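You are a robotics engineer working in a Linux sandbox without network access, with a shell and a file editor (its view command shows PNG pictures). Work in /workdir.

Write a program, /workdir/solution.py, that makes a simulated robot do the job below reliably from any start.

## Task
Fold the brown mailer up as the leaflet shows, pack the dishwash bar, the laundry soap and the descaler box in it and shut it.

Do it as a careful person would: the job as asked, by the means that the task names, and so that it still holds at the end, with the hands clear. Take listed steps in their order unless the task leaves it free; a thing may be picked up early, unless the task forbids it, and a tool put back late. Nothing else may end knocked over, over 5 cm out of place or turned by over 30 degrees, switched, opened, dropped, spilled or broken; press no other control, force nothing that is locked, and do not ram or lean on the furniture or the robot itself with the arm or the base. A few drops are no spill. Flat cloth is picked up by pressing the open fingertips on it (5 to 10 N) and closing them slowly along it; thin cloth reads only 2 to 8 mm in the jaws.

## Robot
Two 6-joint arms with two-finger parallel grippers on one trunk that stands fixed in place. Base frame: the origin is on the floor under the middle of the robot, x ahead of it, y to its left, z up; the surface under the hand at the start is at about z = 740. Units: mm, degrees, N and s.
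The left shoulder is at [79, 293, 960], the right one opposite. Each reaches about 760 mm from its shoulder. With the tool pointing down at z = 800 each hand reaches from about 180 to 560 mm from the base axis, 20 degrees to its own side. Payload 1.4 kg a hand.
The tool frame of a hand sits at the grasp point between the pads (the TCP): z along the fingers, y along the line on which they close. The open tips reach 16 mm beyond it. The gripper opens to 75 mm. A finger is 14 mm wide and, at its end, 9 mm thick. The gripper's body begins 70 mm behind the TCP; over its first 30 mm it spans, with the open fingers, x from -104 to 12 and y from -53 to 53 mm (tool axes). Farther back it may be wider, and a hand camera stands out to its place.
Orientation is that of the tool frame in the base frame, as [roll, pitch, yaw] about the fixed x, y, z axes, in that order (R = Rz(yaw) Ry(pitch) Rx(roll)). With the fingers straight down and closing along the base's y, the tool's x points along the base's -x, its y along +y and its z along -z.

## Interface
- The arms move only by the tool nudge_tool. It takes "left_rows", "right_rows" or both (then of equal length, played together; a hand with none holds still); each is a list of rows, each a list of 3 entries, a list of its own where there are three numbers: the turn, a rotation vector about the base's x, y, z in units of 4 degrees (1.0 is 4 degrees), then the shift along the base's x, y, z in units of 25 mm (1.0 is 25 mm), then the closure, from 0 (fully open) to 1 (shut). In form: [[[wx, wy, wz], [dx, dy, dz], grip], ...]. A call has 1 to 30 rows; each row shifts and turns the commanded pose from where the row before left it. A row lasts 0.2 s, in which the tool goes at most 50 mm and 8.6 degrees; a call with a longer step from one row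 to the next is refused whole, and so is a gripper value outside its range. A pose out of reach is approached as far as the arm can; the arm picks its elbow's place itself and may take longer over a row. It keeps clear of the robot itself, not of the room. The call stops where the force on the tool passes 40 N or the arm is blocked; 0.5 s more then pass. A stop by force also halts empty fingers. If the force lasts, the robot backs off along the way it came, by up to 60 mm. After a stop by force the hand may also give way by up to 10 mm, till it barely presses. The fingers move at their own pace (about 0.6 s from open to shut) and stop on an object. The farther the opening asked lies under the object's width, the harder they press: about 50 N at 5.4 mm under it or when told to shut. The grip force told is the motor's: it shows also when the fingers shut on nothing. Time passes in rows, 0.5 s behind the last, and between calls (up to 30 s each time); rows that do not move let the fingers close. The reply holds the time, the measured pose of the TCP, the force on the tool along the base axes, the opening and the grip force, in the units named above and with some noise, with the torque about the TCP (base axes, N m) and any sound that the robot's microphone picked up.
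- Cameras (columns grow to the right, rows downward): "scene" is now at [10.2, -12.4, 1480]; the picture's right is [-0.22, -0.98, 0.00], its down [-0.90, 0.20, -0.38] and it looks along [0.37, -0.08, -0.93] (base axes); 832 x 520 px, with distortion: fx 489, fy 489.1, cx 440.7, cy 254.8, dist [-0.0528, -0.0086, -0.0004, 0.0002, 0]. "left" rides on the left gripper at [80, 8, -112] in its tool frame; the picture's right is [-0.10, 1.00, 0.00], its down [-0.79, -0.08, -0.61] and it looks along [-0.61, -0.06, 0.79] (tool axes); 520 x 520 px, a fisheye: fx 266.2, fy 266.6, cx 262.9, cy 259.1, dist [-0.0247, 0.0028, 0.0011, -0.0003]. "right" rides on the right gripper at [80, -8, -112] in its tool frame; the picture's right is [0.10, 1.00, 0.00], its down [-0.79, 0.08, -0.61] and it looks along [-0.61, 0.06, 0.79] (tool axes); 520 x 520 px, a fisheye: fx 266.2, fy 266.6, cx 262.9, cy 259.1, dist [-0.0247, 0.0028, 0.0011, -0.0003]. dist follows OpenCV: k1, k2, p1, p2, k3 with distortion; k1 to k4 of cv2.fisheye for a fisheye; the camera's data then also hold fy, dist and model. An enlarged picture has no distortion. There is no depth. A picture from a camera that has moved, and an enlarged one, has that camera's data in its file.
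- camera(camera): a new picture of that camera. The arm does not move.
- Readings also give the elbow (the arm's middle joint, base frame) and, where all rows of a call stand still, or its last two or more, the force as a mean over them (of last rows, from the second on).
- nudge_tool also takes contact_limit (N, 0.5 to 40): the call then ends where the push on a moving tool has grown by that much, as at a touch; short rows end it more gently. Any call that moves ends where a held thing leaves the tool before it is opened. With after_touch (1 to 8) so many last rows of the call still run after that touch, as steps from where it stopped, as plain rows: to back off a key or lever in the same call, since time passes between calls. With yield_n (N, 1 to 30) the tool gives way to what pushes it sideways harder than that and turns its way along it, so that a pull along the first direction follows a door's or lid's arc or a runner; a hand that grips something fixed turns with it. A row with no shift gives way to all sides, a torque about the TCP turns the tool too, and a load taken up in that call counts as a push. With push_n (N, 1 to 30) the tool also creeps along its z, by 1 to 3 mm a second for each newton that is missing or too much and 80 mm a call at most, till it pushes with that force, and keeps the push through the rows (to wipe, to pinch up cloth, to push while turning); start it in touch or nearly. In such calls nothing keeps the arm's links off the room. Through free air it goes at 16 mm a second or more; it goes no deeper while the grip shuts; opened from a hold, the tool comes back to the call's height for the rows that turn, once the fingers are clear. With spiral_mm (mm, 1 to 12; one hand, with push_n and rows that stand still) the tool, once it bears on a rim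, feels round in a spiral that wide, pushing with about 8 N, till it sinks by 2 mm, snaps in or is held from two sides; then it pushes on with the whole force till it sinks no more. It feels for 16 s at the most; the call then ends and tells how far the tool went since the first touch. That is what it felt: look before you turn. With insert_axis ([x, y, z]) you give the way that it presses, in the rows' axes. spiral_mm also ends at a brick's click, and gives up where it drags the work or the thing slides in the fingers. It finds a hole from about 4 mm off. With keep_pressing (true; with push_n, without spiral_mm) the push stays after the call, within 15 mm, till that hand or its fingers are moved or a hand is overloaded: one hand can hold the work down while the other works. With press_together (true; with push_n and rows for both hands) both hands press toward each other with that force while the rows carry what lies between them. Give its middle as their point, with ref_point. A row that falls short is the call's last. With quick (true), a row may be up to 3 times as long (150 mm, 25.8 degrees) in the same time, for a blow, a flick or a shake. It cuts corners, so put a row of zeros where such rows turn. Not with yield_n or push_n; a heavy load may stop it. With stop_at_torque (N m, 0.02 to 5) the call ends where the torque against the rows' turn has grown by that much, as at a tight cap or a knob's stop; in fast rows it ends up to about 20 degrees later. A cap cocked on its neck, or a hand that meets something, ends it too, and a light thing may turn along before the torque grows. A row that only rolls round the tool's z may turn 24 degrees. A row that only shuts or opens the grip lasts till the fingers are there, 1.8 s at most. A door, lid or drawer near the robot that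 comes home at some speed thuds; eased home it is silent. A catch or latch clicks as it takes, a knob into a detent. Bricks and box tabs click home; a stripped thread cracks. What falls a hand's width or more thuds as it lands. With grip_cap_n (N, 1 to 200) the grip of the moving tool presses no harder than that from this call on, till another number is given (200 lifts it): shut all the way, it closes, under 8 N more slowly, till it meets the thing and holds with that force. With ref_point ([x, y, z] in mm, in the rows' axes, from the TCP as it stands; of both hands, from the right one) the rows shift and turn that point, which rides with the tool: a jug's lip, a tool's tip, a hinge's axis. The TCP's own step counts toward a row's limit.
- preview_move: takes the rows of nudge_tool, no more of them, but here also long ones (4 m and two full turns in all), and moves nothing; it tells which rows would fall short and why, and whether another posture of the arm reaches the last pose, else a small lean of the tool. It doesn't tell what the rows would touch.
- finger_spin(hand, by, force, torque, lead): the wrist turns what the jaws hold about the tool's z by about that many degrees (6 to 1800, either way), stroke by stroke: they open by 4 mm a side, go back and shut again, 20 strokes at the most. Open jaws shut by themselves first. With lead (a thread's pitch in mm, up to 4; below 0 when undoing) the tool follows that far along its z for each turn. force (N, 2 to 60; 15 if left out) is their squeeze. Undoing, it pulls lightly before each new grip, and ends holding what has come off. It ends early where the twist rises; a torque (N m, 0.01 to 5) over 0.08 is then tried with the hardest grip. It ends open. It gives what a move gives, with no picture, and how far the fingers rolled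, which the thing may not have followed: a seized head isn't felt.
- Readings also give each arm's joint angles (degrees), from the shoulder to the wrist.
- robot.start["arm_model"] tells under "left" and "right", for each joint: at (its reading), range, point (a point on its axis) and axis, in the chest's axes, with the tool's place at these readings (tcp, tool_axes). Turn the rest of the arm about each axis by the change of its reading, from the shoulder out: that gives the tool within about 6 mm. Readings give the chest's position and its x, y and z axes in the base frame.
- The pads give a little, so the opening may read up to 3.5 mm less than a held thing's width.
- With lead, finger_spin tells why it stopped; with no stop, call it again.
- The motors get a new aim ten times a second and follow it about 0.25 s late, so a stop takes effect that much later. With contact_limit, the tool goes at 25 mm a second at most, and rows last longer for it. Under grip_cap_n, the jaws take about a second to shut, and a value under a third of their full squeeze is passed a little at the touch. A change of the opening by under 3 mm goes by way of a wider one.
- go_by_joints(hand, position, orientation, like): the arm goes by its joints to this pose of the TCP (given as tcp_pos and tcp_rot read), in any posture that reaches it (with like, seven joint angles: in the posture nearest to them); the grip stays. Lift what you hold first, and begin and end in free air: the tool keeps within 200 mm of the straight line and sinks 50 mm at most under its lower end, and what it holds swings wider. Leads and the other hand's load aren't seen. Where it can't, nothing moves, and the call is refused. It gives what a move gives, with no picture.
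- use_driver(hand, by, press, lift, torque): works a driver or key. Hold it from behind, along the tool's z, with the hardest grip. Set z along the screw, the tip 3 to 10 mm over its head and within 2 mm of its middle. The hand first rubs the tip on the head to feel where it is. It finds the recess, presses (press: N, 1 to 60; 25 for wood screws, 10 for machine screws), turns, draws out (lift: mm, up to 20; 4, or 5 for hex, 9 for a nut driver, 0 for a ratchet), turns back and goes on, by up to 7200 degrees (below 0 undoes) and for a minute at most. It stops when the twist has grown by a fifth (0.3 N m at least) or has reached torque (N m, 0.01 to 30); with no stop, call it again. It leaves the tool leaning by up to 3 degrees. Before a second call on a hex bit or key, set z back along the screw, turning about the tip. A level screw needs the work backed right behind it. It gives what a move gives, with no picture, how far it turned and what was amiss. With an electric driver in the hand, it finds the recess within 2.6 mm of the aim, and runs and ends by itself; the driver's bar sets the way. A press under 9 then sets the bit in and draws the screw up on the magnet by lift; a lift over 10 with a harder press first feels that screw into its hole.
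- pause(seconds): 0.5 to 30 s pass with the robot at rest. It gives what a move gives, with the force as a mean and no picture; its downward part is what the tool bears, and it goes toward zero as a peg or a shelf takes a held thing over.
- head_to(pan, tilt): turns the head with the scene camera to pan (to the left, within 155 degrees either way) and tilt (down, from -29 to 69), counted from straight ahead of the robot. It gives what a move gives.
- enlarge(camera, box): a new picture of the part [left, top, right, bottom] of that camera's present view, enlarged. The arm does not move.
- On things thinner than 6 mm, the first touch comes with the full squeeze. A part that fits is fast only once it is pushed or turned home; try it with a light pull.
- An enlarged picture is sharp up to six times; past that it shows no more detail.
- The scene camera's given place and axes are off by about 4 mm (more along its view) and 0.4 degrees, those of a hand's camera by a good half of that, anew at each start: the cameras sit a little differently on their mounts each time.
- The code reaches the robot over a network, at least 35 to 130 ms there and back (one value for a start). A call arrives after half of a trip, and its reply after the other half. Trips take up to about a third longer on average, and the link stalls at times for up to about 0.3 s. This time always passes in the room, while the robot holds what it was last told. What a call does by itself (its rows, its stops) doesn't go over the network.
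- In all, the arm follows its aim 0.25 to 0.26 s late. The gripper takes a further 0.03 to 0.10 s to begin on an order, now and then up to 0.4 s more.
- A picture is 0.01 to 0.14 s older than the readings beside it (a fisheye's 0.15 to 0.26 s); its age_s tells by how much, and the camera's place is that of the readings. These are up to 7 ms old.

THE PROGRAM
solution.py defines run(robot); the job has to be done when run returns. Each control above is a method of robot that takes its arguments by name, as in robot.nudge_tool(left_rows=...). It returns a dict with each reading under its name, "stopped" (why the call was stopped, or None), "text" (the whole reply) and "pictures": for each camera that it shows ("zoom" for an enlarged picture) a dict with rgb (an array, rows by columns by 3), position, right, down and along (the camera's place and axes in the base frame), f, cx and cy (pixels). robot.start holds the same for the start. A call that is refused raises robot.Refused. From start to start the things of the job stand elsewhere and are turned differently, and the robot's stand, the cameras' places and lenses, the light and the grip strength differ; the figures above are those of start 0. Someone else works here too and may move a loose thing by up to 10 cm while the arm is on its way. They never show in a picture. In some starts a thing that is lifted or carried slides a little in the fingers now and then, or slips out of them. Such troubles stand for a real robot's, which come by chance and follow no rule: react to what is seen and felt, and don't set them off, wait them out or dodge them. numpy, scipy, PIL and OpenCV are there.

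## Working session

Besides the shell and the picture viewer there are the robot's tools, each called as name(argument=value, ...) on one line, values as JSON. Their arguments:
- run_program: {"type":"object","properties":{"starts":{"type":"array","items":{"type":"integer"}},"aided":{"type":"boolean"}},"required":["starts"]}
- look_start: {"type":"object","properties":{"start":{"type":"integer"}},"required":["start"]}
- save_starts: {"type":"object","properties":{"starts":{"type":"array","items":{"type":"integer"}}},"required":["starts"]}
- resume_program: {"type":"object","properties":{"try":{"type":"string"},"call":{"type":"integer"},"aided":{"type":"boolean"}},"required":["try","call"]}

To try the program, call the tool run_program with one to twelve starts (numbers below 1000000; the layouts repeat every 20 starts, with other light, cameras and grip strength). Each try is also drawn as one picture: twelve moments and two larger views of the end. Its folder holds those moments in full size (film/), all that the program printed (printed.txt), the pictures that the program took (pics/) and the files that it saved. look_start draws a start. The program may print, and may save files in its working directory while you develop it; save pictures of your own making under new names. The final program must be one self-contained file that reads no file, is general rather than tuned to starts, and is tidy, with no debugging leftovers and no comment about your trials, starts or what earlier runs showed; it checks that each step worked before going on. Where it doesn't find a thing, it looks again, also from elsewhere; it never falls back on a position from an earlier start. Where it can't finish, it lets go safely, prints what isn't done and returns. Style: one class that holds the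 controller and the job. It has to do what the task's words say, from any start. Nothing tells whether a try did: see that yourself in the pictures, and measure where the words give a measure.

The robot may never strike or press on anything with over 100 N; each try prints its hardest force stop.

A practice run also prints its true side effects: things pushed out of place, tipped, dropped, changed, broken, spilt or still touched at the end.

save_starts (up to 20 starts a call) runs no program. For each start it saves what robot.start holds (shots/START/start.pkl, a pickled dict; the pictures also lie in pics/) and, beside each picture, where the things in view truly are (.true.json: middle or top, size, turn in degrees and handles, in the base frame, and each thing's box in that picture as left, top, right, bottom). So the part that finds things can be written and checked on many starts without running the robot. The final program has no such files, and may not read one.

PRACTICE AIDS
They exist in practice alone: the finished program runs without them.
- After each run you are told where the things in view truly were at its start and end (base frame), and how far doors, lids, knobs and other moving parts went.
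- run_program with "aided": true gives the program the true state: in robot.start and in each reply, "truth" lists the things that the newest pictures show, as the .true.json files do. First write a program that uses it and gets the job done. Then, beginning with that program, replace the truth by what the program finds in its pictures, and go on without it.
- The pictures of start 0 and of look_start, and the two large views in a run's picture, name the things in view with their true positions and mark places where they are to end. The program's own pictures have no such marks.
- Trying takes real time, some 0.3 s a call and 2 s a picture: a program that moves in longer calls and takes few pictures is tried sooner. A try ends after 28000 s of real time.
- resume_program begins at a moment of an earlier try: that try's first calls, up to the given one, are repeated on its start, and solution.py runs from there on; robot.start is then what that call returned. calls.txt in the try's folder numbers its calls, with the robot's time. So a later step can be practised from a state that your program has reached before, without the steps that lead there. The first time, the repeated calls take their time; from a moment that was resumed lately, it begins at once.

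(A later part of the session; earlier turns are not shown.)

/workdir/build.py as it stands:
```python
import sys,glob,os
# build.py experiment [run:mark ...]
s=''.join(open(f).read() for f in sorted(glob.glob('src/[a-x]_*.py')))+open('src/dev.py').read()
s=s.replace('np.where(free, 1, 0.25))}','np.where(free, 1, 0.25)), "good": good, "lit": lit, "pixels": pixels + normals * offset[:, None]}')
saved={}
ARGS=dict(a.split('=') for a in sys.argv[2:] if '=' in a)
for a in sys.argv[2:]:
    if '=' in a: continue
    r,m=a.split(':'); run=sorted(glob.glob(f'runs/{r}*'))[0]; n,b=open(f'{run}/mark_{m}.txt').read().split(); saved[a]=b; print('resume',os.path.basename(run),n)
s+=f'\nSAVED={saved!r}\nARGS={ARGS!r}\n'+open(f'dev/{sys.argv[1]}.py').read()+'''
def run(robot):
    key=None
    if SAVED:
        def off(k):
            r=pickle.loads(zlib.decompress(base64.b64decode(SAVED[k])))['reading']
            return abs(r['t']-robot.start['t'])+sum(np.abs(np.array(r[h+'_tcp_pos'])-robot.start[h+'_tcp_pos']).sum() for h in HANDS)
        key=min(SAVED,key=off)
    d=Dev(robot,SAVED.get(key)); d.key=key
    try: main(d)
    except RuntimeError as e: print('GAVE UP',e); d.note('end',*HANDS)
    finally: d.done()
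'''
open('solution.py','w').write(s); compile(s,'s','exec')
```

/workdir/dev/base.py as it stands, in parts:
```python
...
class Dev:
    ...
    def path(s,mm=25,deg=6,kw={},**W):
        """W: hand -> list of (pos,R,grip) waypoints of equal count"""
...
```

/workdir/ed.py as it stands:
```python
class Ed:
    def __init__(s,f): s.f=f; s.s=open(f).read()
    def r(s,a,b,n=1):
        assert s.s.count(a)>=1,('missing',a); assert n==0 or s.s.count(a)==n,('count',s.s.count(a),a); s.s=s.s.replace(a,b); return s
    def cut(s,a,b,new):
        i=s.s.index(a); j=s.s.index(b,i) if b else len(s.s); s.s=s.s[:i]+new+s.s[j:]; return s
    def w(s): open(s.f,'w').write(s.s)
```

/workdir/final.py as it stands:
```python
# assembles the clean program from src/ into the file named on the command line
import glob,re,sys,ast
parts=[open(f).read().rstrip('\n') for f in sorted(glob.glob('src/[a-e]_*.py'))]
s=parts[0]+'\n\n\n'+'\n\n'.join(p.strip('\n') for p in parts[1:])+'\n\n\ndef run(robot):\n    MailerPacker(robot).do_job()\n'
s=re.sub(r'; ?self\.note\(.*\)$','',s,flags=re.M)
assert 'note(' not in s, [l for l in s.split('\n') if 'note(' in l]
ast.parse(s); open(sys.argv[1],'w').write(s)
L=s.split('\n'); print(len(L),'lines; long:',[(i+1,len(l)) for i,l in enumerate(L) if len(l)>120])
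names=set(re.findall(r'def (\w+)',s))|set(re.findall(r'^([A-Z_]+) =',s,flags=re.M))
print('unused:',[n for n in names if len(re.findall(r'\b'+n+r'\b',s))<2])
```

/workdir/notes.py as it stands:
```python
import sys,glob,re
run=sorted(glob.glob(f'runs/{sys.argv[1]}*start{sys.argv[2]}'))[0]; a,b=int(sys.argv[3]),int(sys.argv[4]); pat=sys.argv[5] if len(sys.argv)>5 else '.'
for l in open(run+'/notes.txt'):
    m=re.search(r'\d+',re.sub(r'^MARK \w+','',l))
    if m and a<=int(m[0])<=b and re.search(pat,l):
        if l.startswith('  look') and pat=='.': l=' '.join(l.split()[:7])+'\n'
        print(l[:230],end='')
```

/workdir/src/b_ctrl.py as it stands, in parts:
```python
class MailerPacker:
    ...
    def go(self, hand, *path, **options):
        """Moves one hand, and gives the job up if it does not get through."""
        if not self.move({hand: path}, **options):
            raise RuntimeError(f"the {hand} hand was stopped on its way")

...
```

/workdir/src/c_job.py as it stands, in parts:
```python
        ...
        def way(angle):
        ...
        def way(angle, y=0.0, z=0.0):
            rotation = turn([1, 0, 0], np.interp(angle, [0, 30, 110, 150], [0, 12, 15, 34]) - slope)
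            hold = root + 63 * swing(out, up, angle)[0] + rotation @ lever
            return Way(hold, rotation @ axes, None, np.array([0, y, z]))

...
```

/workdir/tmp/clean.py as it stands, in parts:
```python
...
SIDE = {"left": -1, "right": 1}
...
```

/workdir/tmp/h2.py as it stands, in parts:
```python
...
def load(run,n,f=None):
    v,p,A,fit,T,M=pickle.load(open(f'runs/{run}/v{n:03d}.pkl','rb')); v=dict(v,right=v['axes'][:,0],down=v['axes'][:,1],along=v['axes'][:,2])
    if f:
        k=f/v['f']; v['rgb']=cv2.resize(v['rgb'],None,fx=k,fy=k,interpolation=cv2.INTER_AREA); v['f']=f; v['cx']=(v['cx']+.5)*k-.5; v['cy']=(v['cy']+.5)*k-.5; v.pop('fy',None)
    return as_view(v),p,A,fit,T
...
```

```bash
cd /workdir && python3 notes.py 132 61 305 412 | grep -v look | cut -c1-200; cat lg.py; python3 lg.py 132_start61 right 355 369
```

```text
inspect 305 seen/true {'left wing': (96, 92)}
MARK stood 305 bw=71 lbe=85 l=-68 llw=92 rbe=93 riw=1 rwt=7 row=42 rlw=90 tf=-1 fw=88 rfe=93 lfe=89 M=(370,-142,-100,0)
309 grasp l:-107,36,51 lag0,-6,3 F1,2,1 w1.7 lbe=90 M=(371,-141,-100,0)
310 held l:-109,9,34 lag12,18,16 F-2,0,12 w1.7 bw=92 lbe=88 low=1 M=(367,-139,-98,0)
311 eased l:-110,15,39 lag4,9,10 F-1,-2,6 w1.7 bw=88 lbe=89
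315 b165 r:90,-28,76 lag-1,-5,4 F0,-1,3 w65.6 lbe=93 riw=13 rwt=59 row=90 M=(361,-132,-103,0)
316 w r:95,-27,62 lag-1,-3,4 F-1,1,3 w58.4 riw=12 rwt=82 row=84
317 w66 r:83,-27,65 lag4,-4,2 F3,-3,1 w40.5 riw=7 rwt=79 row=90
318 w62 r:88,-27,63 lag1,-4,3 F0,0,2 w30.1 lbe=94 riw=8 rwt=85 M=(361,-130,-103,0)
319 w55 r:88,-27,58 lag0,-4,4 F2,-2,5 w26.1 riw=10 rwt=99
STOP 320 stopped in row 2 (right hand): the held thing left the tool; the commanded pose is now the measured one
321 w46 r:88,-25,48 lag1,-3,1 F0,-1,6 w23.1 bw=87 rbe=92 riw=43 rfe=92 M=(362,-130,-103,0)
322 w30 r:88,-23,33 lag5,-4,1 F1,1,2 w22.3 rbe=90 riw=62 rwt=98 row=89 rfe=90
323 w14 r:85,-20,17 lag5,-3,0 F0,-1,2 w30.5 low=0
324 pinch r:98,-18,17 lag-1,2,1 F-3,-1,8 w9.7 riw=109 rwt=70 row=90 M=(363,-132,-103,0)
324 ! forced l:-107,24,38 lag4,10,9 F-1,-4,15 w1.7 r:98,-18,17 lag-1,2,1 F-3,-1,8 w9.7 
341 grasp l:-100,26,43 lag3,-2,4 F-1,-3,0 w2.0 bw=88 lbe=95 low=1 llw=81 M=(357,-135,-104,1)
342 held l:-99,17,40 lag8,7,12 F1,4,12 w2.0 bw=92 l=-66 llw=80 rbe=89 riw=65 M=(352,-134,-104,2)
343 eased l:-100,21,40 lag3,1,6 F-3,-3,6 w2.0 bw=89 lbe=96 rfe=89 M=(351,-133,-105,0)
344 eased l:-100,21,41 lag2,0,4 F-3,-5,4 w2.0 bw=88
345 eased l:-100,22,41 lag1,-1,3 F-1,0,3 w2.0 
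346 eased l:-100,22,41 lag0,-2,2 F-1,-2,2 w1.5 lbe=94 llw=79 M=(351,-134,-105,0)
347 eased l:-100,22,42 lag0,-3,1 F1,2,1 w1.5 lbe=93 M=(351,-135,-104,0)
350 gathered r:84,-21,66 lag2,0,-2 F1,2,-2 w62.6 riw=63 rwt=54 row=85 M=(352,-136,-104,0)
351 w r:97,-23,58 lag1,1,0 F0,0,0 w58.1 row=72
352 w66 r:86,-22,61 lag6,-1,-4 F3,-2,0 w40.7 rbe=90 row=90 rfe=90 M=(353,-133,-104,1)
353 w62 r:90,-24,59 lag3,-1,-2 F1,1,-1 w29.7 bw=89 lbe=94 row=89 M=(353,-131,-105,1)
354 w55 r:91,-23,54 lag2,-1,0 F1,-2,1 w25.6 bw=88 riw=67 rwt=62 row=90 M=(353,-131,-104,0)
355 w46 r:91,-22,48 lag4,-1,0 F2,-1,2 w23.1 riw=74 rwt=71
356 w30 r:90,-20,34 lag8,-2,1 F2,-1,2 w22.9 riw=82 rwt=77 M=(354,-131,-104,0)
357 w14 r:89,-17,17 lag10,-1,0 F1,1,2 w25.8 riw=85 row=89 M=(354,-132,-104,0)
358 pinch r:103,-17,17 lag4,2,1 F-2,0,0 w8.4 lbe=93 low=0 riw=111 rwt=69 row=90 M=(352,-135,-104,0)
359 up r:106,-14,53 lag3,3,0 F1,0,-1 w14.0 lbe=91 low=1 llw=80 riw=105 rwt=70 fw=87 M=(357,-140,-101,3)
361 shut r:106,-15,53 lag3,2,0 F0,1,0 w8.0 bw=91 riw=112 rwt=68 M=(357,-139,-102,3)
362 wrung r:97,-17,51 lag-1,-8,6 F6,-4,4 w12.0 lbe=94 llw=81 riw=109 rwt=71 M=(360,-129,-103,3)
365 shut r:106,-17,57 lag6,0,3 F0,-2,0 w10.4 bw=88 lbe=91 llw=80 riw=99 rwt=72 row=89 M=(358,-139,-101,0)
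366 wrung r:106,-18,56 lag8,-8,12 F3,-2,9 w10.3 riw=101 rwt=80 row=90 M=(359,-138,-102,0)
MARK right 379 bw=88 lbe=90 l=-67 llw=80 rbe=90 riw=109 rwt=69 row=90 rlw=90 tf=-1 fw=87 rfe=90 lfe=89 M=(359,-140,-101,0)
MARK right 379 bw=88 lbe=90 l=-67 llw=80 rbe=90 riw=109 rwt=69 row=90 rlw=90 tf=-1 fw=87 rfe=90 lfe=89 M=(359,-140,-101,0)
384 grasp r:104,-20,33 lag-1,0,1 F0,0,2 w8.3 bw=86 riw=113 rwt=67 fw=86 M=(360,-140,-101,0)
385 carried r:110,-20,32 lag0,0,-1 F1,-2,5 w8.3 M=(364,-141,-99,8)
387 under l:-225,-16,32 lag-4,-1,-4 F-4,1,2 w0.0 liw=2 lwt=2 low=4 M=(364,-142,-99,8)
388 set l:-212,-17,55 lag-3,-2,-3 F-1,1,-2 w0.0 r:106,-20,32 lag0,2,2 F4,1,12 w8.4 liw=8 lwt=9 low=28 M=(363,-142,-98,0)
389 up l:-117,-15,113 lag-3,-1,-2 F-2,-4,0 w0.0 r:105,-20,32 lag-1,2,2 F3,2,10 w8.4 liw=6 lwt=7 low=84
inspect 402 seen/true {'back': (87, 74), 'right outer': (90, 51), 'right top': (83, 51), 'right inner': (97, 59)}
MARK second 402 bw=74 liw=1 lbe=90 lwt=1 l=-67 low=43 llw=80 rbe=84 riw=59 rwt=51 row=51 rlw=90 tf=-1 fw=86 rfe=89 lfe=89 M=(344,-132,-106,0)
406 grasp r:105,-21,32 lag0,-1,0 F0,0,2 w2.3 bw=72 l=-70 rbe=83 riw=49 rwt=41 row=0 fw=75 rfe=79 M=(358,-62,-106,0)
408 carried r:104,-21,34 lag-3,1,2 F1,-1,1 w2.3 bw=70 rwt=40 row=1 M=(370,-24,-113,0)
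411 ! the mailer is not  l:-275,-23,123 lag0,-1,1 F1,-1,0 w75.0 r:105,-22,34 lag-3,0,2 F0,0,0 w2.3 lwt=0 low=37 M=(369,-24,-113,0)
import pickle,sys,glob,numpy as np
from scipy.spatial.transform import Rotation as Rot
np.set_printoptions(precision=1,suppress=True,linewidth=220)
run=sorted(glob.glob('runs/*'))[-1] if sys.argv[1]=='last' else sorted(glob.glob(f'runs/{sys.argv[1]}*'))[0]
L=pickle.load(open(run+'/log.pkl','rb')); h=sys.argv[2]; a,b=int(sys.argv[3]),int(sys.argv[4])
M=None
for i,tag,r in L:
    for t in r.get('truth',[]):
        if t['name']=='brown mailer': M=t
    if not a<=i<=b or h+'_tcp_pos' not in r: continue
    MR=Rot.from_euler('z',M['yaw'],degrees=True).as_matrix(); MO=np.r_[M['centre'][:2],740]
    R=Rot.from_euler('xyz',r[h+'_tcp_rot'],degrees=True).as_matrix(); p=np.array(r[h+'_tcp_pos'])
    A={''.join(w[0] for w in t['name'].split()[2:]):t['now'] for t in r.get('truth',[]) if abs(t.get('now',0))>.25}
    W=r.get('where',{}).get(h)
    print(i,r['t'],*(('aim',W[1],'tip',W[0]) if W else ('read',MR.T@(p+16*R[:,2]-MO))),'F',MR.T@r[h+'_contact_force'],'w',r[h+'_gripper_width'],M['centre'][:2],M['yaw'],A,(r['stopped'] or '')[:30])
355 549.1 aim [ 86.9 -20.6  47.3] tip [ 91.1 -22.   47.8] F [ 1.5 -0.8  2.3] w 23.1 [353.0, -131.0] -104.0 {'rwt': 71.2, 'lbe': 93.8, 'rfe': 90.0, 'riw': 74.3, 'row': 90.3, 'lfe': 89.3, 'rbe': 90.0, 'low': 0.6, 'llw': 78.7, 'bw': 88.3} 
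356 550.3 aim [ 81.8 -17.3  32.7] tip [ 89.7 -19.6  34. ] F [ 2.2 -0.9  2.4] w 22.9 [354.0, -131.0] -104.0 {'rfe': 90.0, 'riw': 81.5, 'lbe': 93.8, 'rwt': 76.8, 'row': 90.4, 'rbe': 90.0, 'lfe': 89.3, 'low': 0.6, 'fw': 87.5, 'llw': 78.6} 
357 551.9 aim [ 78.9 -16.   17.5] tip [ 89.1 -16.6  17.3] F [1.3 1.5 2. ] w 25.8 [354.0, -132.0] -104.0 {'rfe': 89.5, 'riw': 84.9, 'row': 88.7, 'lbe': 93.5, 'rwt': 77.3, 'rbe': 89.5, 'lfe': 89.3, 'low': 0.6, 'fw': 87.5, 'llw': 78.8} 
358 552.7 aim [ 98.4 -19.6  16.1] tip [102.6 -17.2  17.2] F [-2.  -0.2  0.2] w 8.4 [352.0, -135.0] -104.0 {'rfe': 89.6, 'row': 90.0, 'riw': 110.8, 'lbe': 93.0, 'rwt': 69.2, 'rbe': 89.6, 'lfe': 89.3, 'low': 0.5, 'llw': 78.6, 'bw': 88.3} 
359 554.5 aim [102.6 -17.2  53. ] tip [105.6 -13.9  52.7] F [ 0.9 -0.2 -0.8] w 14.0 [357.0, -140.0] -101.0 {'lbe': 90.8, 'rwt': 70.2, 'rfe': 89.7, 'riw': 105.2, 'row': 89.6, 'lfe': 89.3, 'low': 0.8, 'rbe': 89.6, 'llw': 80.1, 'fw': 87.1} 
360 555.3 aim [102.6 -17.2  53. ] tip [105.6 -13.9  52.7] F [ 1.1  0.  -1.3] w 14.0 [357.0, -140.0] -101.0 {'lbe': 90.7, 'rwt': 70.2, 'rfe': 89.7, 'riw': 105.2, 'row': 89.6, 'lfe': 89.3, 'low': 0.8, 'rbe': 89.6, 'llw': 80.0, 'fw': 87.1} 
361 556.3 aim [102.6 -17.2  53. ] tip [105.6 -15.4  53.3] F [ 0.   0.9 -0.3] w 8.0 [357.0, -139.0] -102.0 {'lbe': 91.3, 'rwt': 68.0, 'rfe': 89.7, 'riw': 112.0, 'row': 90.1, 'lfe': 89.3, 'low': 0.7, 'rbe': 89.7, 'llw': 80.0, 'bw': 91.3} 
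362 558.5 aim [98.1 -9.7 45. ] tip [ 97.3 -17.5  50.7] F [ 5.7 -3.6  3.8] w 12.0 [360.0, -129.0] -103.0 {'lbe': 93.5, 'rwt': 71.4, 'rfe': 90.0, 'riw': 108.7, 'row': 90.4, 'lfe': 89.3, 'low': 0.7, 'rbe': 90.0, 'llw': 81.1, 'bw': 91.2} 
363 565.3 aim [104.4 -17.2  52.5] tip [106.1 -16.1  56.3] F [-0.4  1.9  0.1] w 18.9 [358.0, -139.0] -101.0 {'lbe': 90.7, 'rwt': 66.6, 'rfe': 89.3, 'riw': 79.8, 'row': 87.3, 'lfe': 89.3, 'low': 0.6, 'rbe': 89.4, 'llw': 80.2, 'bw': 88.0} 
364 566.5 aim [100.4 -17.2  54. ] tip [106.1 -16.1  57.4] F [0.8 2.6 0. ] w 18.9 [358.0, -138.0] -101.0 {'lbe': 90.8, 'rwt': 63.6, 'rfe': 89.2, 'riw': 74.2, 'row': 85.9, 'lfe': 89.3, 'low': 0.6, 'rbe': 89.3, 'llw': 80.2, 'bw': 87.9} 
365 568.2 aim [100.4 -17.2  54. ] tip [106.1 -17.2  56.6] F [-0.5 -1.6  0.5] w 10.4 [358.0, -139.0] -101.0 {'lbe': 90.9, 'rwt': 71.5, 'rfe': 89.5, 'riw': 99.4, 'row': 89.2, 'lfe': 89.3, 'low': 0.6, 'rbe': 89.5, 'llw': 79.8, 'bw': 88.4} 
366 571.5 aim [97.8 -9.5 44.3] tip [105.7 -17.7  55.9] F [ 2.8 -2.   9.4] w 10.3 [359.0, -138.0] -102.0 {'lbe': 91.1, 'rwt': 79.7, 'rfe': 90.0, 'riw': 100.6, 'row': 90.4, 'lfe': 89.3, 'low': 0.6, 'rbe': 90.0, 'llw': 79.8, 'bw': 87.8} 
367 573.7 aim [104.4 -17.2  52.5] tip [106.6 -15.   57.9] F [ 0.3 -0.4  0.3] w 18.7 [360.0, -140.0] -101.0 {'lbe': 90.2, 'rwt': 69.4, 'rfe': 89.6, 'riw': 109.3, 'row': 89.9, 'lfe': 89.3, 'low': 0.6, 'rbe': 89.6, 'llw': 80.1, 'bw': 87.7} 
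368 574.8 aim [106.6 -15.  100. ] tip [107.9 -11.4 104.6] F [ 0.1 -1.1 -0.5] w 18.7 [360.0, -140.0] -101.0 {'lbe': 90.1, 'rwt': 69.4, 'lfe': 89.3, 'low': 0.6, 'rfe': 89.6, 'riw': 109.2, 'row': 89.9, 'rbe': 89.6, 'llw': 80.1, 'bw': 87.7} 
369 575.6 aim [107.9 -11.4 104.6] tip [107.8 -11.3 104.6] F [-0.1 -0.6 -1.3] w 18.7 [359.0, -140.0] -101.0 {'lbe': 89.8, 'rwt': 69.4, 'lfe': 89.3, 'low': 0.6, 'rfe': 89.6, 'riw': 109.2, 'row': 89.9, 'rbe': 89.6, 'llw': 80.1, 'bw': 87.7} 
```

```bash
cd /workdir && cat > tmp/ck.py <<'EOF'
import pickle,glob,re,collections
rows=[]
for r in sorted(glob.glob('runs/1*')):
    n=int(re.search(r'runs/(\d+)',r)[1])
    if n<100: continue
    try: L=pickle.load(open(r+'/log.pkl','rb'))
    except: continue
    N=open(r+'/notes.txt').read()
    T={}; S=[]
    for i,k,x in L:
        for t in x.get('truth',[]):
            if 'now' in t: T[t['name'][13:]]=t['now']
        S.append((i,dict(T),x))
    idx={i:j for j,(i,_,_) in enumerate(S)}
    k=0; last=None
    for m in re.finditer(r'^(\d+) wrung (\w):',N,re.M):
        j=idx.get(int(m[1])); h='left' if m[2]=='l' else 'right'
        if j is None or j+3>=len(S): continue
        k=k+1 if last and last[0]==h and j-last[1]<6 else 0; last=(h,j)
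        g=lambda j:(S[j][1].get(h+' wall top',-1),S[j][1].get(h+' inner wall',-1))
        c=sum(S[q][2]['text'].count('click') for q in(j-1,j,j+1) if 'text' in S[q][2])
        rows.append((r[5:],h,k,c,g(j-1),g(j),g(j+1),g(j+3),S[j-1][2][h+'_gripper_width'],S[j][2][h+'_gripper_width'],S[j-1][2][h+'_finger_force'],S[j][2][h+'_finger_force']))
print(len(rows),collections.Counter((r[2],r[3]) for r in rows))
F=lambda r:'%s %s k%d c%d '%r[:4]+' '.join('%.0f/%.0f'%a for a in r[4:8])+' w%.1f %.1f f%.0f %.0f'%r[8:]
C=sorted([r for r in rows if r[3]],key=lambda r:r[5][0])
for r in C[:16]: print(F(r))
print('...'); 
import numpy as np
print(np.percentile([r[5][0] for r in C],[0,5,25,50,75,100]),np.percentile([r[6][0] for r in C],[0,5,25,50,75,100]))
for r in [r for r in rows if not r[3]][:30]: print(F(r))
EOF
python3 tmp/ck.py
```

```text
Traceback (most recent call last):
  File "/workdir/tmp/ck.py", line 8, in <module>
    N=open(r+'/notes.txt').read()
      ~~~~^^^^^^^^^^^^^^^^
FileNotFoundError: [Errno 2] No such file or directory: 'runs/100_start14/notes.txt'
```

```bash
cd /workdir && sed -i "s|    N=open(r+'/notes.txt').read()|    try: N=open(r+'/notes.txt').read()\n    except: continue|" tmp/ck.py && python3 tmp/ck.py
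```

```text
125 Counter({(0, 2): 112, (0, 0): 5, (1, 2): 2, (1, 0): 2, (2, 2): 1, (2, 0): 1, (3, 0): 1, (4, 0): 1})
131_start61 right k0 c2 67/113 80/101 66/77 52/62 w8.2 10.9 f59 58
132_start61 right k1 c2 72/99 80/101 69/109 69/109 w10.4 10.3 f54 53
121_start25 right k0 c2 68/112 80/100 80/99 80/99 w8.2 12.0 f54 54
130_start63 right k0 c2 69/111 80/100 80/100 80/100 w8.1 11.4 f58 58
131_start64 left k0 c2 69/111 80/100 80/99 80/99 w8.1 11.2 f59 59
117_start19 left k0 c2 69/111 80/100 80/99 80/99 w8.0 12.7 f51 51
121_start23 right k0 c2 68/112 80/100 79/100 79/100 w8.3 10.8 f58 58
113_start0 left k0 c2 68/112 80/100 80/99 80/99 w8.4 17.5 f32 50
124_start27 left k0 c2 68/112 80/100 80/100 80/100 w8.0 12.1 f60 60
117_start19 right k0 c2 68/112 80/100 80/99 80/99 w8.2 12.8 f51 51
117_start6 left k0 c2 69/111 80/100 80/99 80/99 w8.0 11.7 f53 53
124_start31 right k0 c2 68/112 80/100 80/99 80/99 w8.0 13.2 f55 55
130_start60 left k0 c2 69/111 80/100 80/99 80/99 w8.5 17.5 f33 50
120_start22 left k0 c2 68/112 80/100 80/99 80/99 w8.6 16.8 f24 56
128_start44 left k0 c2 68/112 80/100 80/99 80/99 w7.9 11.7 f59 59
119_start9 right k0 c2 70/110 80/100 80/99 80/99 w8.3 12.0 f58 58
...
[79.6 80.  81.5 87.8 94.  94.1] [66.3  79.8  81.2  86.6  92.55 93.  ]
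107_start14 right k0 c0 70/107 72/108 73/106 74/105 w11.1 17.9 f56 56
113_start0 right k0 c0 69/111 70/110 69/110 69/109 w8.3 14.2 f30 50
113_start0 right k1 c0 69/109 72/108 73/106 75/105 w9.8 14.1 f50 50
113_start1 right k0 c0 59/120 60/119 55/107 55/101 w8.1 16.6 f33 58
113_start1 right k1 c0 56/119 60/120 55/106 55/120 w8.9 14.6 f58 58
113_start1 right k2 c0 55/120 60/120 55/104 55/124 w8.9 13.6 f58 58
113_start1 right k3 c0 55/124 59/120 55/104 54/121 w7.7 13.4 f57 58
113_start1 right k4 c0 54/121 60/120 54/105 54/105 w8.6 14.0 f58 58
124_start27 right k0 c0 80/100 94/86 93/86 93/86 w8.1 12.8 f60 60
132_start61 right k0 c0 68/112 71/109 67/80 72/99 w8.0 12.0 f58 58
```

```bash
cd /workdir && cat > tmp/e.py <<'EOF'
import sys; sys.path.insert(0,'.')
from ed import Ed
(Ed('src/c_job.py')
.r('''        """Wrings the top of the pinched wall inward: that drags the inner wall down until its tabs click."""
        inward, clicks = np.array([0, -SIDE[hand], 0]), self.clicks
''','''        """Wrings the top of the pinched wall inward: that drags the inner wall down until its tabs click.

        Tabs that have barely caught spring out again, so they count as fast once a further wringing is silent.
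        """
        inward, clicks, clicked = np.array([0, -SIDE[hand], 0]), self.clicks, False
''')
.r('''        for first in (0, -10, -10, 0):
            self.go(hand, way(first, None))
''','''        for run_up in (0, 10, 10, 0, 0):
            first = 0 if clicked else -run_up
            self.go(hand, way(first, None))
''')
.r('''            if self.clicks > clicks:
                return True
        return False
''','''            if clicked and self.clicks == clicks:
                break
            clicks, clicked = self.clicks, self.clicks > clicks
        return clicked
''').w())
EOF
python3 tmp/e.py && sed -n '/def lock_side/,/def check_side/p' src/c_job.py; python3 build.py x4 last=left; grep -n "click" dry.py
```

```text
    def lock_side(self, hand):
        """Wrings the top of the pinched wall inward: that drags the inner wall down until its tabs click.

        Tabs that have barely caught spring out again, so they count as fast once a further wringing is silent.
        """
        inward, clicks, clicked = np.array([0, -SIDE[hand], 0]), self.clicks, False
        tips, axes = self.where(hand)[0] * [1, 1, 0] + 53 * UP, attitude()
        corner = tips + [4.5 * SIDE[hand], 0, 13]

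        def way(lean, grip, force=None):
            return Way(corner + turn(inward, lean) @ (tips - corner), turn(inward, lean) @ axes, grip, force)

        loose = 0.95 - self.reading[f"{hand}_gripper_width"] / 75
        self.go(hand, (*self.where(hand), loose), way(0, loose - 0.02), step=25); self.note('up', hand)
        for run_up in (0, 10, 10, 0, 0):
            first = 0 if clicked else -run_up
            self.go(hand, way(first, None))
            self.go(hand, way(first, 1.0)); self.note('shut', hand)
            self.go(hand, *(way(lean, 1.0, -8 * UP) for lean in range(first + 6, 27, 6)), step=9); self.note('wrung', hand)
            self.go(hand, self.where(hand), (*self.where(hand), 0.72), way(8, 0.75))
            if clicked and self.clicks == clicks:
                break
            clicks, clicked = self.clicks, self.clicks > clicks
        return clicked

    def finish_side(self, hand):
        """Locks a pinched wall, and pinches it anew if its tabs do not click."""
        for _ in range(3):
            if self.lock_side(hand):
                self.rise(hand, 100)
                return
            self.go(hand, self.over_side(hand, (-42, 68), 20, 58), step=15)
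            self.pinch_side(hand)
        raise RuntimeError(f"the tabs of the {hand} wall do not click")

    def check_side(self, hand):
12:        d=s.d; r=dict(d.reading); r.update(stopped=None,text=''); d.clicks+=1; n=0
```

run_program(starts=[61,41], aided=true)

```text
start 61: the program ran to its end; ended at 1082 s after 697 calls; force stops 1, the hardest at 40 N; side effects: none; picture: runs/133_start61/film.png
truly, at the start (base frame, mm): brown mailer middle [221.0, -178.0, 741.0], turned -94.0 degrees; dishwash bar middle [232.0, 182.0, 752.0], turned -95.0 degrees; brown mailer inside top [225.0, -179.0, 743.0], turned -94.0 degrees; laundry soap middle [317.0, 180.0, 752.0], turned -91.0 degrees; descaler box middle [402.0, 177.0, 752.0], turned -88.0 degrees; picking tray middle [317.0, 180.0, 745.0], turned -91.0 degrees; brown mailer back wall middle [319.0, -185.0, 741.0], turned to -0.0 degrees (shut 90.0, open 0.0); brown mailer left inner wall middle [235.0, 30.0, 741.0], turned to 0.0 degrees (shut 90.0, open 0.0); brown mailer left back ear middle [326.0, -50.0, 741.0], turned to 0.0 degrees (shut 90.0, open 0.0); brown mailer left wall top middle [233.0, -4.0, 741.0], turned to 0.0 degrees (shut 90.0, open 0.0); brown mailer lid middle [415.0, -191.0, 741.0], turned to -0.0 degrees (shut 90.0, open 0.0); brown mailer left outer wall middle [230.0, -39.0, 741.0], turned to 0.0 degrees (shut 90.0, open 0.0); brown mailer left lid wing middle [425.0, -71.0, 741.0], turned to 0.0 degrees (shut 90.0, open 0.0); shelf divider middle [310.0, 397.0, 775.0], turned 0.0 degrees; shelf divider middle [260.0, 397.0, 775.0], turned 0.0 degrees; brown mailer right back ear middle [309.0, -319.0, 741.0], turned to 0.0 degrees (shut 90.0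, open 0.0)
truly, at the end (base frame, mm): brown mailer middle [321.0, -150.0, 741.0], turned -90.0 degrees; dishwash bar middle [234.0, 185.0, 752.0], turned -92.0 degrees; brown mailer inside top [325.0, -150.0, 743.0], turned -90.0 degrees; laundry soap middle [319.0, 187.0, 752.0], turned -89.0 degrees; descaler box middle [404.0, 188.0, 752.0], turned -86.0 degrees; shelf divider middle [260.0, 397.0, 775.0], turned 0.0 degrees; shelf divider middle [310.0, 397.0, 775.0], turned 0.0 degrees; shelf divider middle [360.0, 397.0, 775.0], turned 0.0 degrees; bath cleaner card middle [196.0, 574.0, 778.0], turned -90.0 degrees; shelf divider middle [410.0, 397.0, 775.0], turned 0.0 degrees; divider holder middle [360.0, 397.0, 750.0], turned -90.0 degrees; shelf divider middle [460.0, 397.0, 775.0], turned 0.0 degrees; brown mailer right wall top middle [321.0, -255.0, 804.0], turned to 93.8 degrees (shut 90.0, open 0.0); brown mailer right front ear middle [282.0, -255.0, 773.0], turned to 89.6 degrees (shut 90.0, open 0.0); brown mailer right outer wall middle [321.0, -258.0, 773.0], turned to 89.6 degrees (shut 90.0, open 0.0); brown mailer right inner wall middle [321.0, -251.0, 773.0], turned to 85.6 degrees (shut 90.0, open 0.0)
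truly, parts that move: brown mailer back wall turns from 90 (shut) to 0 (open) degrees: -0 at the start, -0.1 to 145.3 on the way, 86.7 at the end; brown mailer left inner wall turns from 90 (shut) to 0 (open) degrees: 0 at the start, 0 to 0.4 on the way, 0.2 at the end; brown mailer left back ear turns from 90 (shut) to 0 (open) degrees: 0 at the start, -20.6 to 155.8 on the way, 86.8 at the end; brown mailer left wall top turns from 90 (shut) to 0 (open) degrees: 0 at the start, 0 to 0.6 on the way, 0.3 at the end; brown mailer lid turns from 90 (shut) to 0 (open) degrees: -0 at the start, -122.2 to 0.1 on the way, -74.4 at the end; brown mailer left outer wall turns from 90 (shut) to 0 (open) degrees: 0 at the start, -0.5 to 8.4 on the way, 0.1 at the end; brown mailer left lid wing turns from 90 (shut) to 0 (open) degrees: 0 at the start, 0 to 172 on the way, 72.7 at the end; brown mailer right back ear turns from 90 (shut) to 0 (open) degrees: 0 at the start, -20.6 to 158.6 on the way, 89.6 at the end
(stop 175 row 9 (right hand): the force on the to) (stop 320 slid) 
 324 right ! forced
 retry 343 92/90 84/76 95/101 ( 350 heard: click, click) 
 444 right ! the tabs of the right wall do not click
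 retry 463 89/90 84/90 95/89 
 564 right ! the tabs of the right wall do not click
 retry 583 90/90 85/90 95/89 
 684 right ! the tabs of the right wall do not click
GAVE UP the tabs of the right wall do not click

start 41: the program ran to its end; ended at 705 s after 468 calls; force stops 0; side effects: none; picture: runs/133_start41/film.png
truly, at the start (base frame, mm): brown mailer middle [221.0, -178.0, 741.0], turned -94.0 degrees; dishwash bar middle [232.0, 182.0, 752.0], turned -95.0 degrees; brown mailer inside top [225.0, -179.0, 743.0], turned -94.0 degrees; laundry soap middle [317.0, 180.0, 752.0], turned -91.0 degrees; descaler box middle [402.0, 177.0, 752.0], turned -88.0 degrees; brown mailer back wall middle [319.0, -185.0, 741.0], turned to -0.0 degrees (shut 90.0, open 0.0); brown mailer lid middle [415.0, -191.0, 741.0], turned to -0.0 degrees (shut 90.0, open 0.0); brown mailer left lid wing middle [425.0, -71.0, 741.0], turned to 0.0 degrees (shut 90.0, open 0.0); brown mailer left back ear middle [326.0, -50.0, 741.0], turned to 0.0 degrees (shut 90.0, open 0.0); brown mailer right lid wing middle [409.0, -312.0, 741.0], turned to 0.0 degrees (shut 90.0, open 0.0); brown mailer tuck flap middle [508.0, -197.0, 741.0], turned to -0.0 degrees (shut 90.0, open 0.0); brown mailer right back ear middle [309.0, -319.0, 741.0], turned to 0.0 degrees (shut 90.0, open 0.0); brown mailer left inner wall middle [235.0, 30.0, 741.0], turned to 0.0 degrees (shut 90.0, open 0.0); brown mailer left outer wall middle [230.0, -39.0, 741.0], turned to 0.0 degrees (shut 90.0, open 0.0); picking tray middle [317.0, 180.0, 745.0], turned -91.0 degrees; brown mailer left wall top middle [233.0, -4.0, 741.0], turned to 0.0 degrees (shut 90.0, open 0.0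)
truly, at the end (base frame, mm): brown mailer middle [351.0, -104.0, 741.0], turned -115.0 degrees; dishwash bar middle [233.0, 182.0, 752.0], turned -95.0 degrees; brown mailer inside top [354.0, -105.0, 743.0], turned -115.0 degrees; laundry soap middle [318.0, 180.0, 752.0], turned -91.0 degrees; descaler box middle [403.0, 178.0, 752.0], turned -88.0 degrees; shelf divider middle [260.0, 397.0, 775.0], turned 0.0 degrees; shelf divider middle [310.0, 397.0, 775.0], turned 0.0 degrees; bath cleaner card middle [196.0, 574.0, 778.0], turned -90.0 degrees; shelf divider middle [360.0, 397.0, 775.0], turned 0.0 degrees; shelf divider middle [410.0, 397.0, 775.0], turned 0.0 degrees; divider holder middle [360.0, 397.0, 750.0], turned -90.0 degrees; shelf divider middle [460.0, 397.0, 775.0], turned 0.0 degrees; brown mailer right lid wing middle [424.0, -246.0, 847.0], turned to 89.6 degrees (shut 90.0, open 0.0); brown mailer right wall top middle [306.0, -199.0, 805.0], turned to 85.5 degrees (shut 90.0, open 0.0); brown mailer right back ear middle [341.0, -215.0, 773.0], turned to 89.6 degrees (shut 90.0, open 0.0); brown mailer right outer wall middle [305.0, -202.0, 773.0], turned to 89.5 degrees (shut 90.0, open 0.0)
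truly, parts that move: brown mailer back wall turns from 90 (shut) to 0 (open) degrees: -0 at the start, -0.1 to 145.3 on the way, 86.7 at the end; brown mailer lid turns from 90 (shut) to 0 (open) degrees: -0 at the start, -122.2 to 0.1 on the way, -66.2 at the end; brown mailer left lid wing turns from 90 (shut) to 0 (open) degrees: 0 at the start, 0 to 172 on the way, 78.4 at the end; brown mailer left back ear turns from 90 (shut) to 0 (open) degrees: 0 at the start, -20.5 to 154.8 on the way, 89.6 at the end; brown mailer right lid wing turns from 90 (shut) to 0 (open) degrees: 0 at the start, 0 to 172 on the way, 89.6 at the end; brown mailer tuck flap turns from 90 (shut) to 0 (open) degrees: -0 at the start, -0.9 to 0.1 on the way, -0.8 at the end; brown mailer right back ear turns from 90 (shut) to 0 (open) degrees: 0 at the start, -20.5 to 155.8 on the way, 89.6 at the end; brown mailer left inner wall turns from 90 (shut) to 0 (open) degrees: 0 at the start, 0 to 111.8 on the way, 87.4 at the end

 324 right ! forced
 retry 343 91/90 83/70 95/108 ( 358 heard: click, click) [right 375 83/87 97/92] 
 416 left ! forced
 retry 435 91/90 83/70 95/109 ( 455 heard: click, click) [left 468 83/92 97/87]
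```

```bash
cd /workdir && cat > tmp/e.py <<'EOF'
import sys; sys.path.insert(0,'.')
from ed import Ed
(Ed('src/c_job.py')
.r('''        inward, clicks, clicked = np.array([0, -SIDE[hand], 0]), self.clicks, False
''','''        inward = np.array([0, -SIDE[hand], 0])
''')
.r('''            first = 0 if clicked else -run_up
''','''            clicks = self.clicks
            first = 0 if clicks else -run_up
''')
.r('''            if clicked and self.clicks == clicks:
                break
            clicks, clicked = self.clicks, self.clicks > clicks
        return clicked
''','''            if self.clicks == clicks > 0:
                break
        return self.clicks > 0
''')
.r('''        """Brings a side flap over the ears and pinches it."""
''','''        """Brings a side flap over the ears and pinches it. Clicks count from when it was last seen open."""
        if self.angles[f"{hand} outer"] < 70:
            self.clicks = 0
''').w())
EOF
python3 tmp/e.py && python3 build.py x1 && timeout 550 python3 dry.py 28 0 7 2>&1 | tail -4 | cut -c1-400; python3 final.py solution.py && cp solution.py tmp/final_v3.py && wc -l solution.py
```

```text
start 0
start 7
1837 lines; long: []
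unused: ['run', '__init__']
1836 solution.py
```

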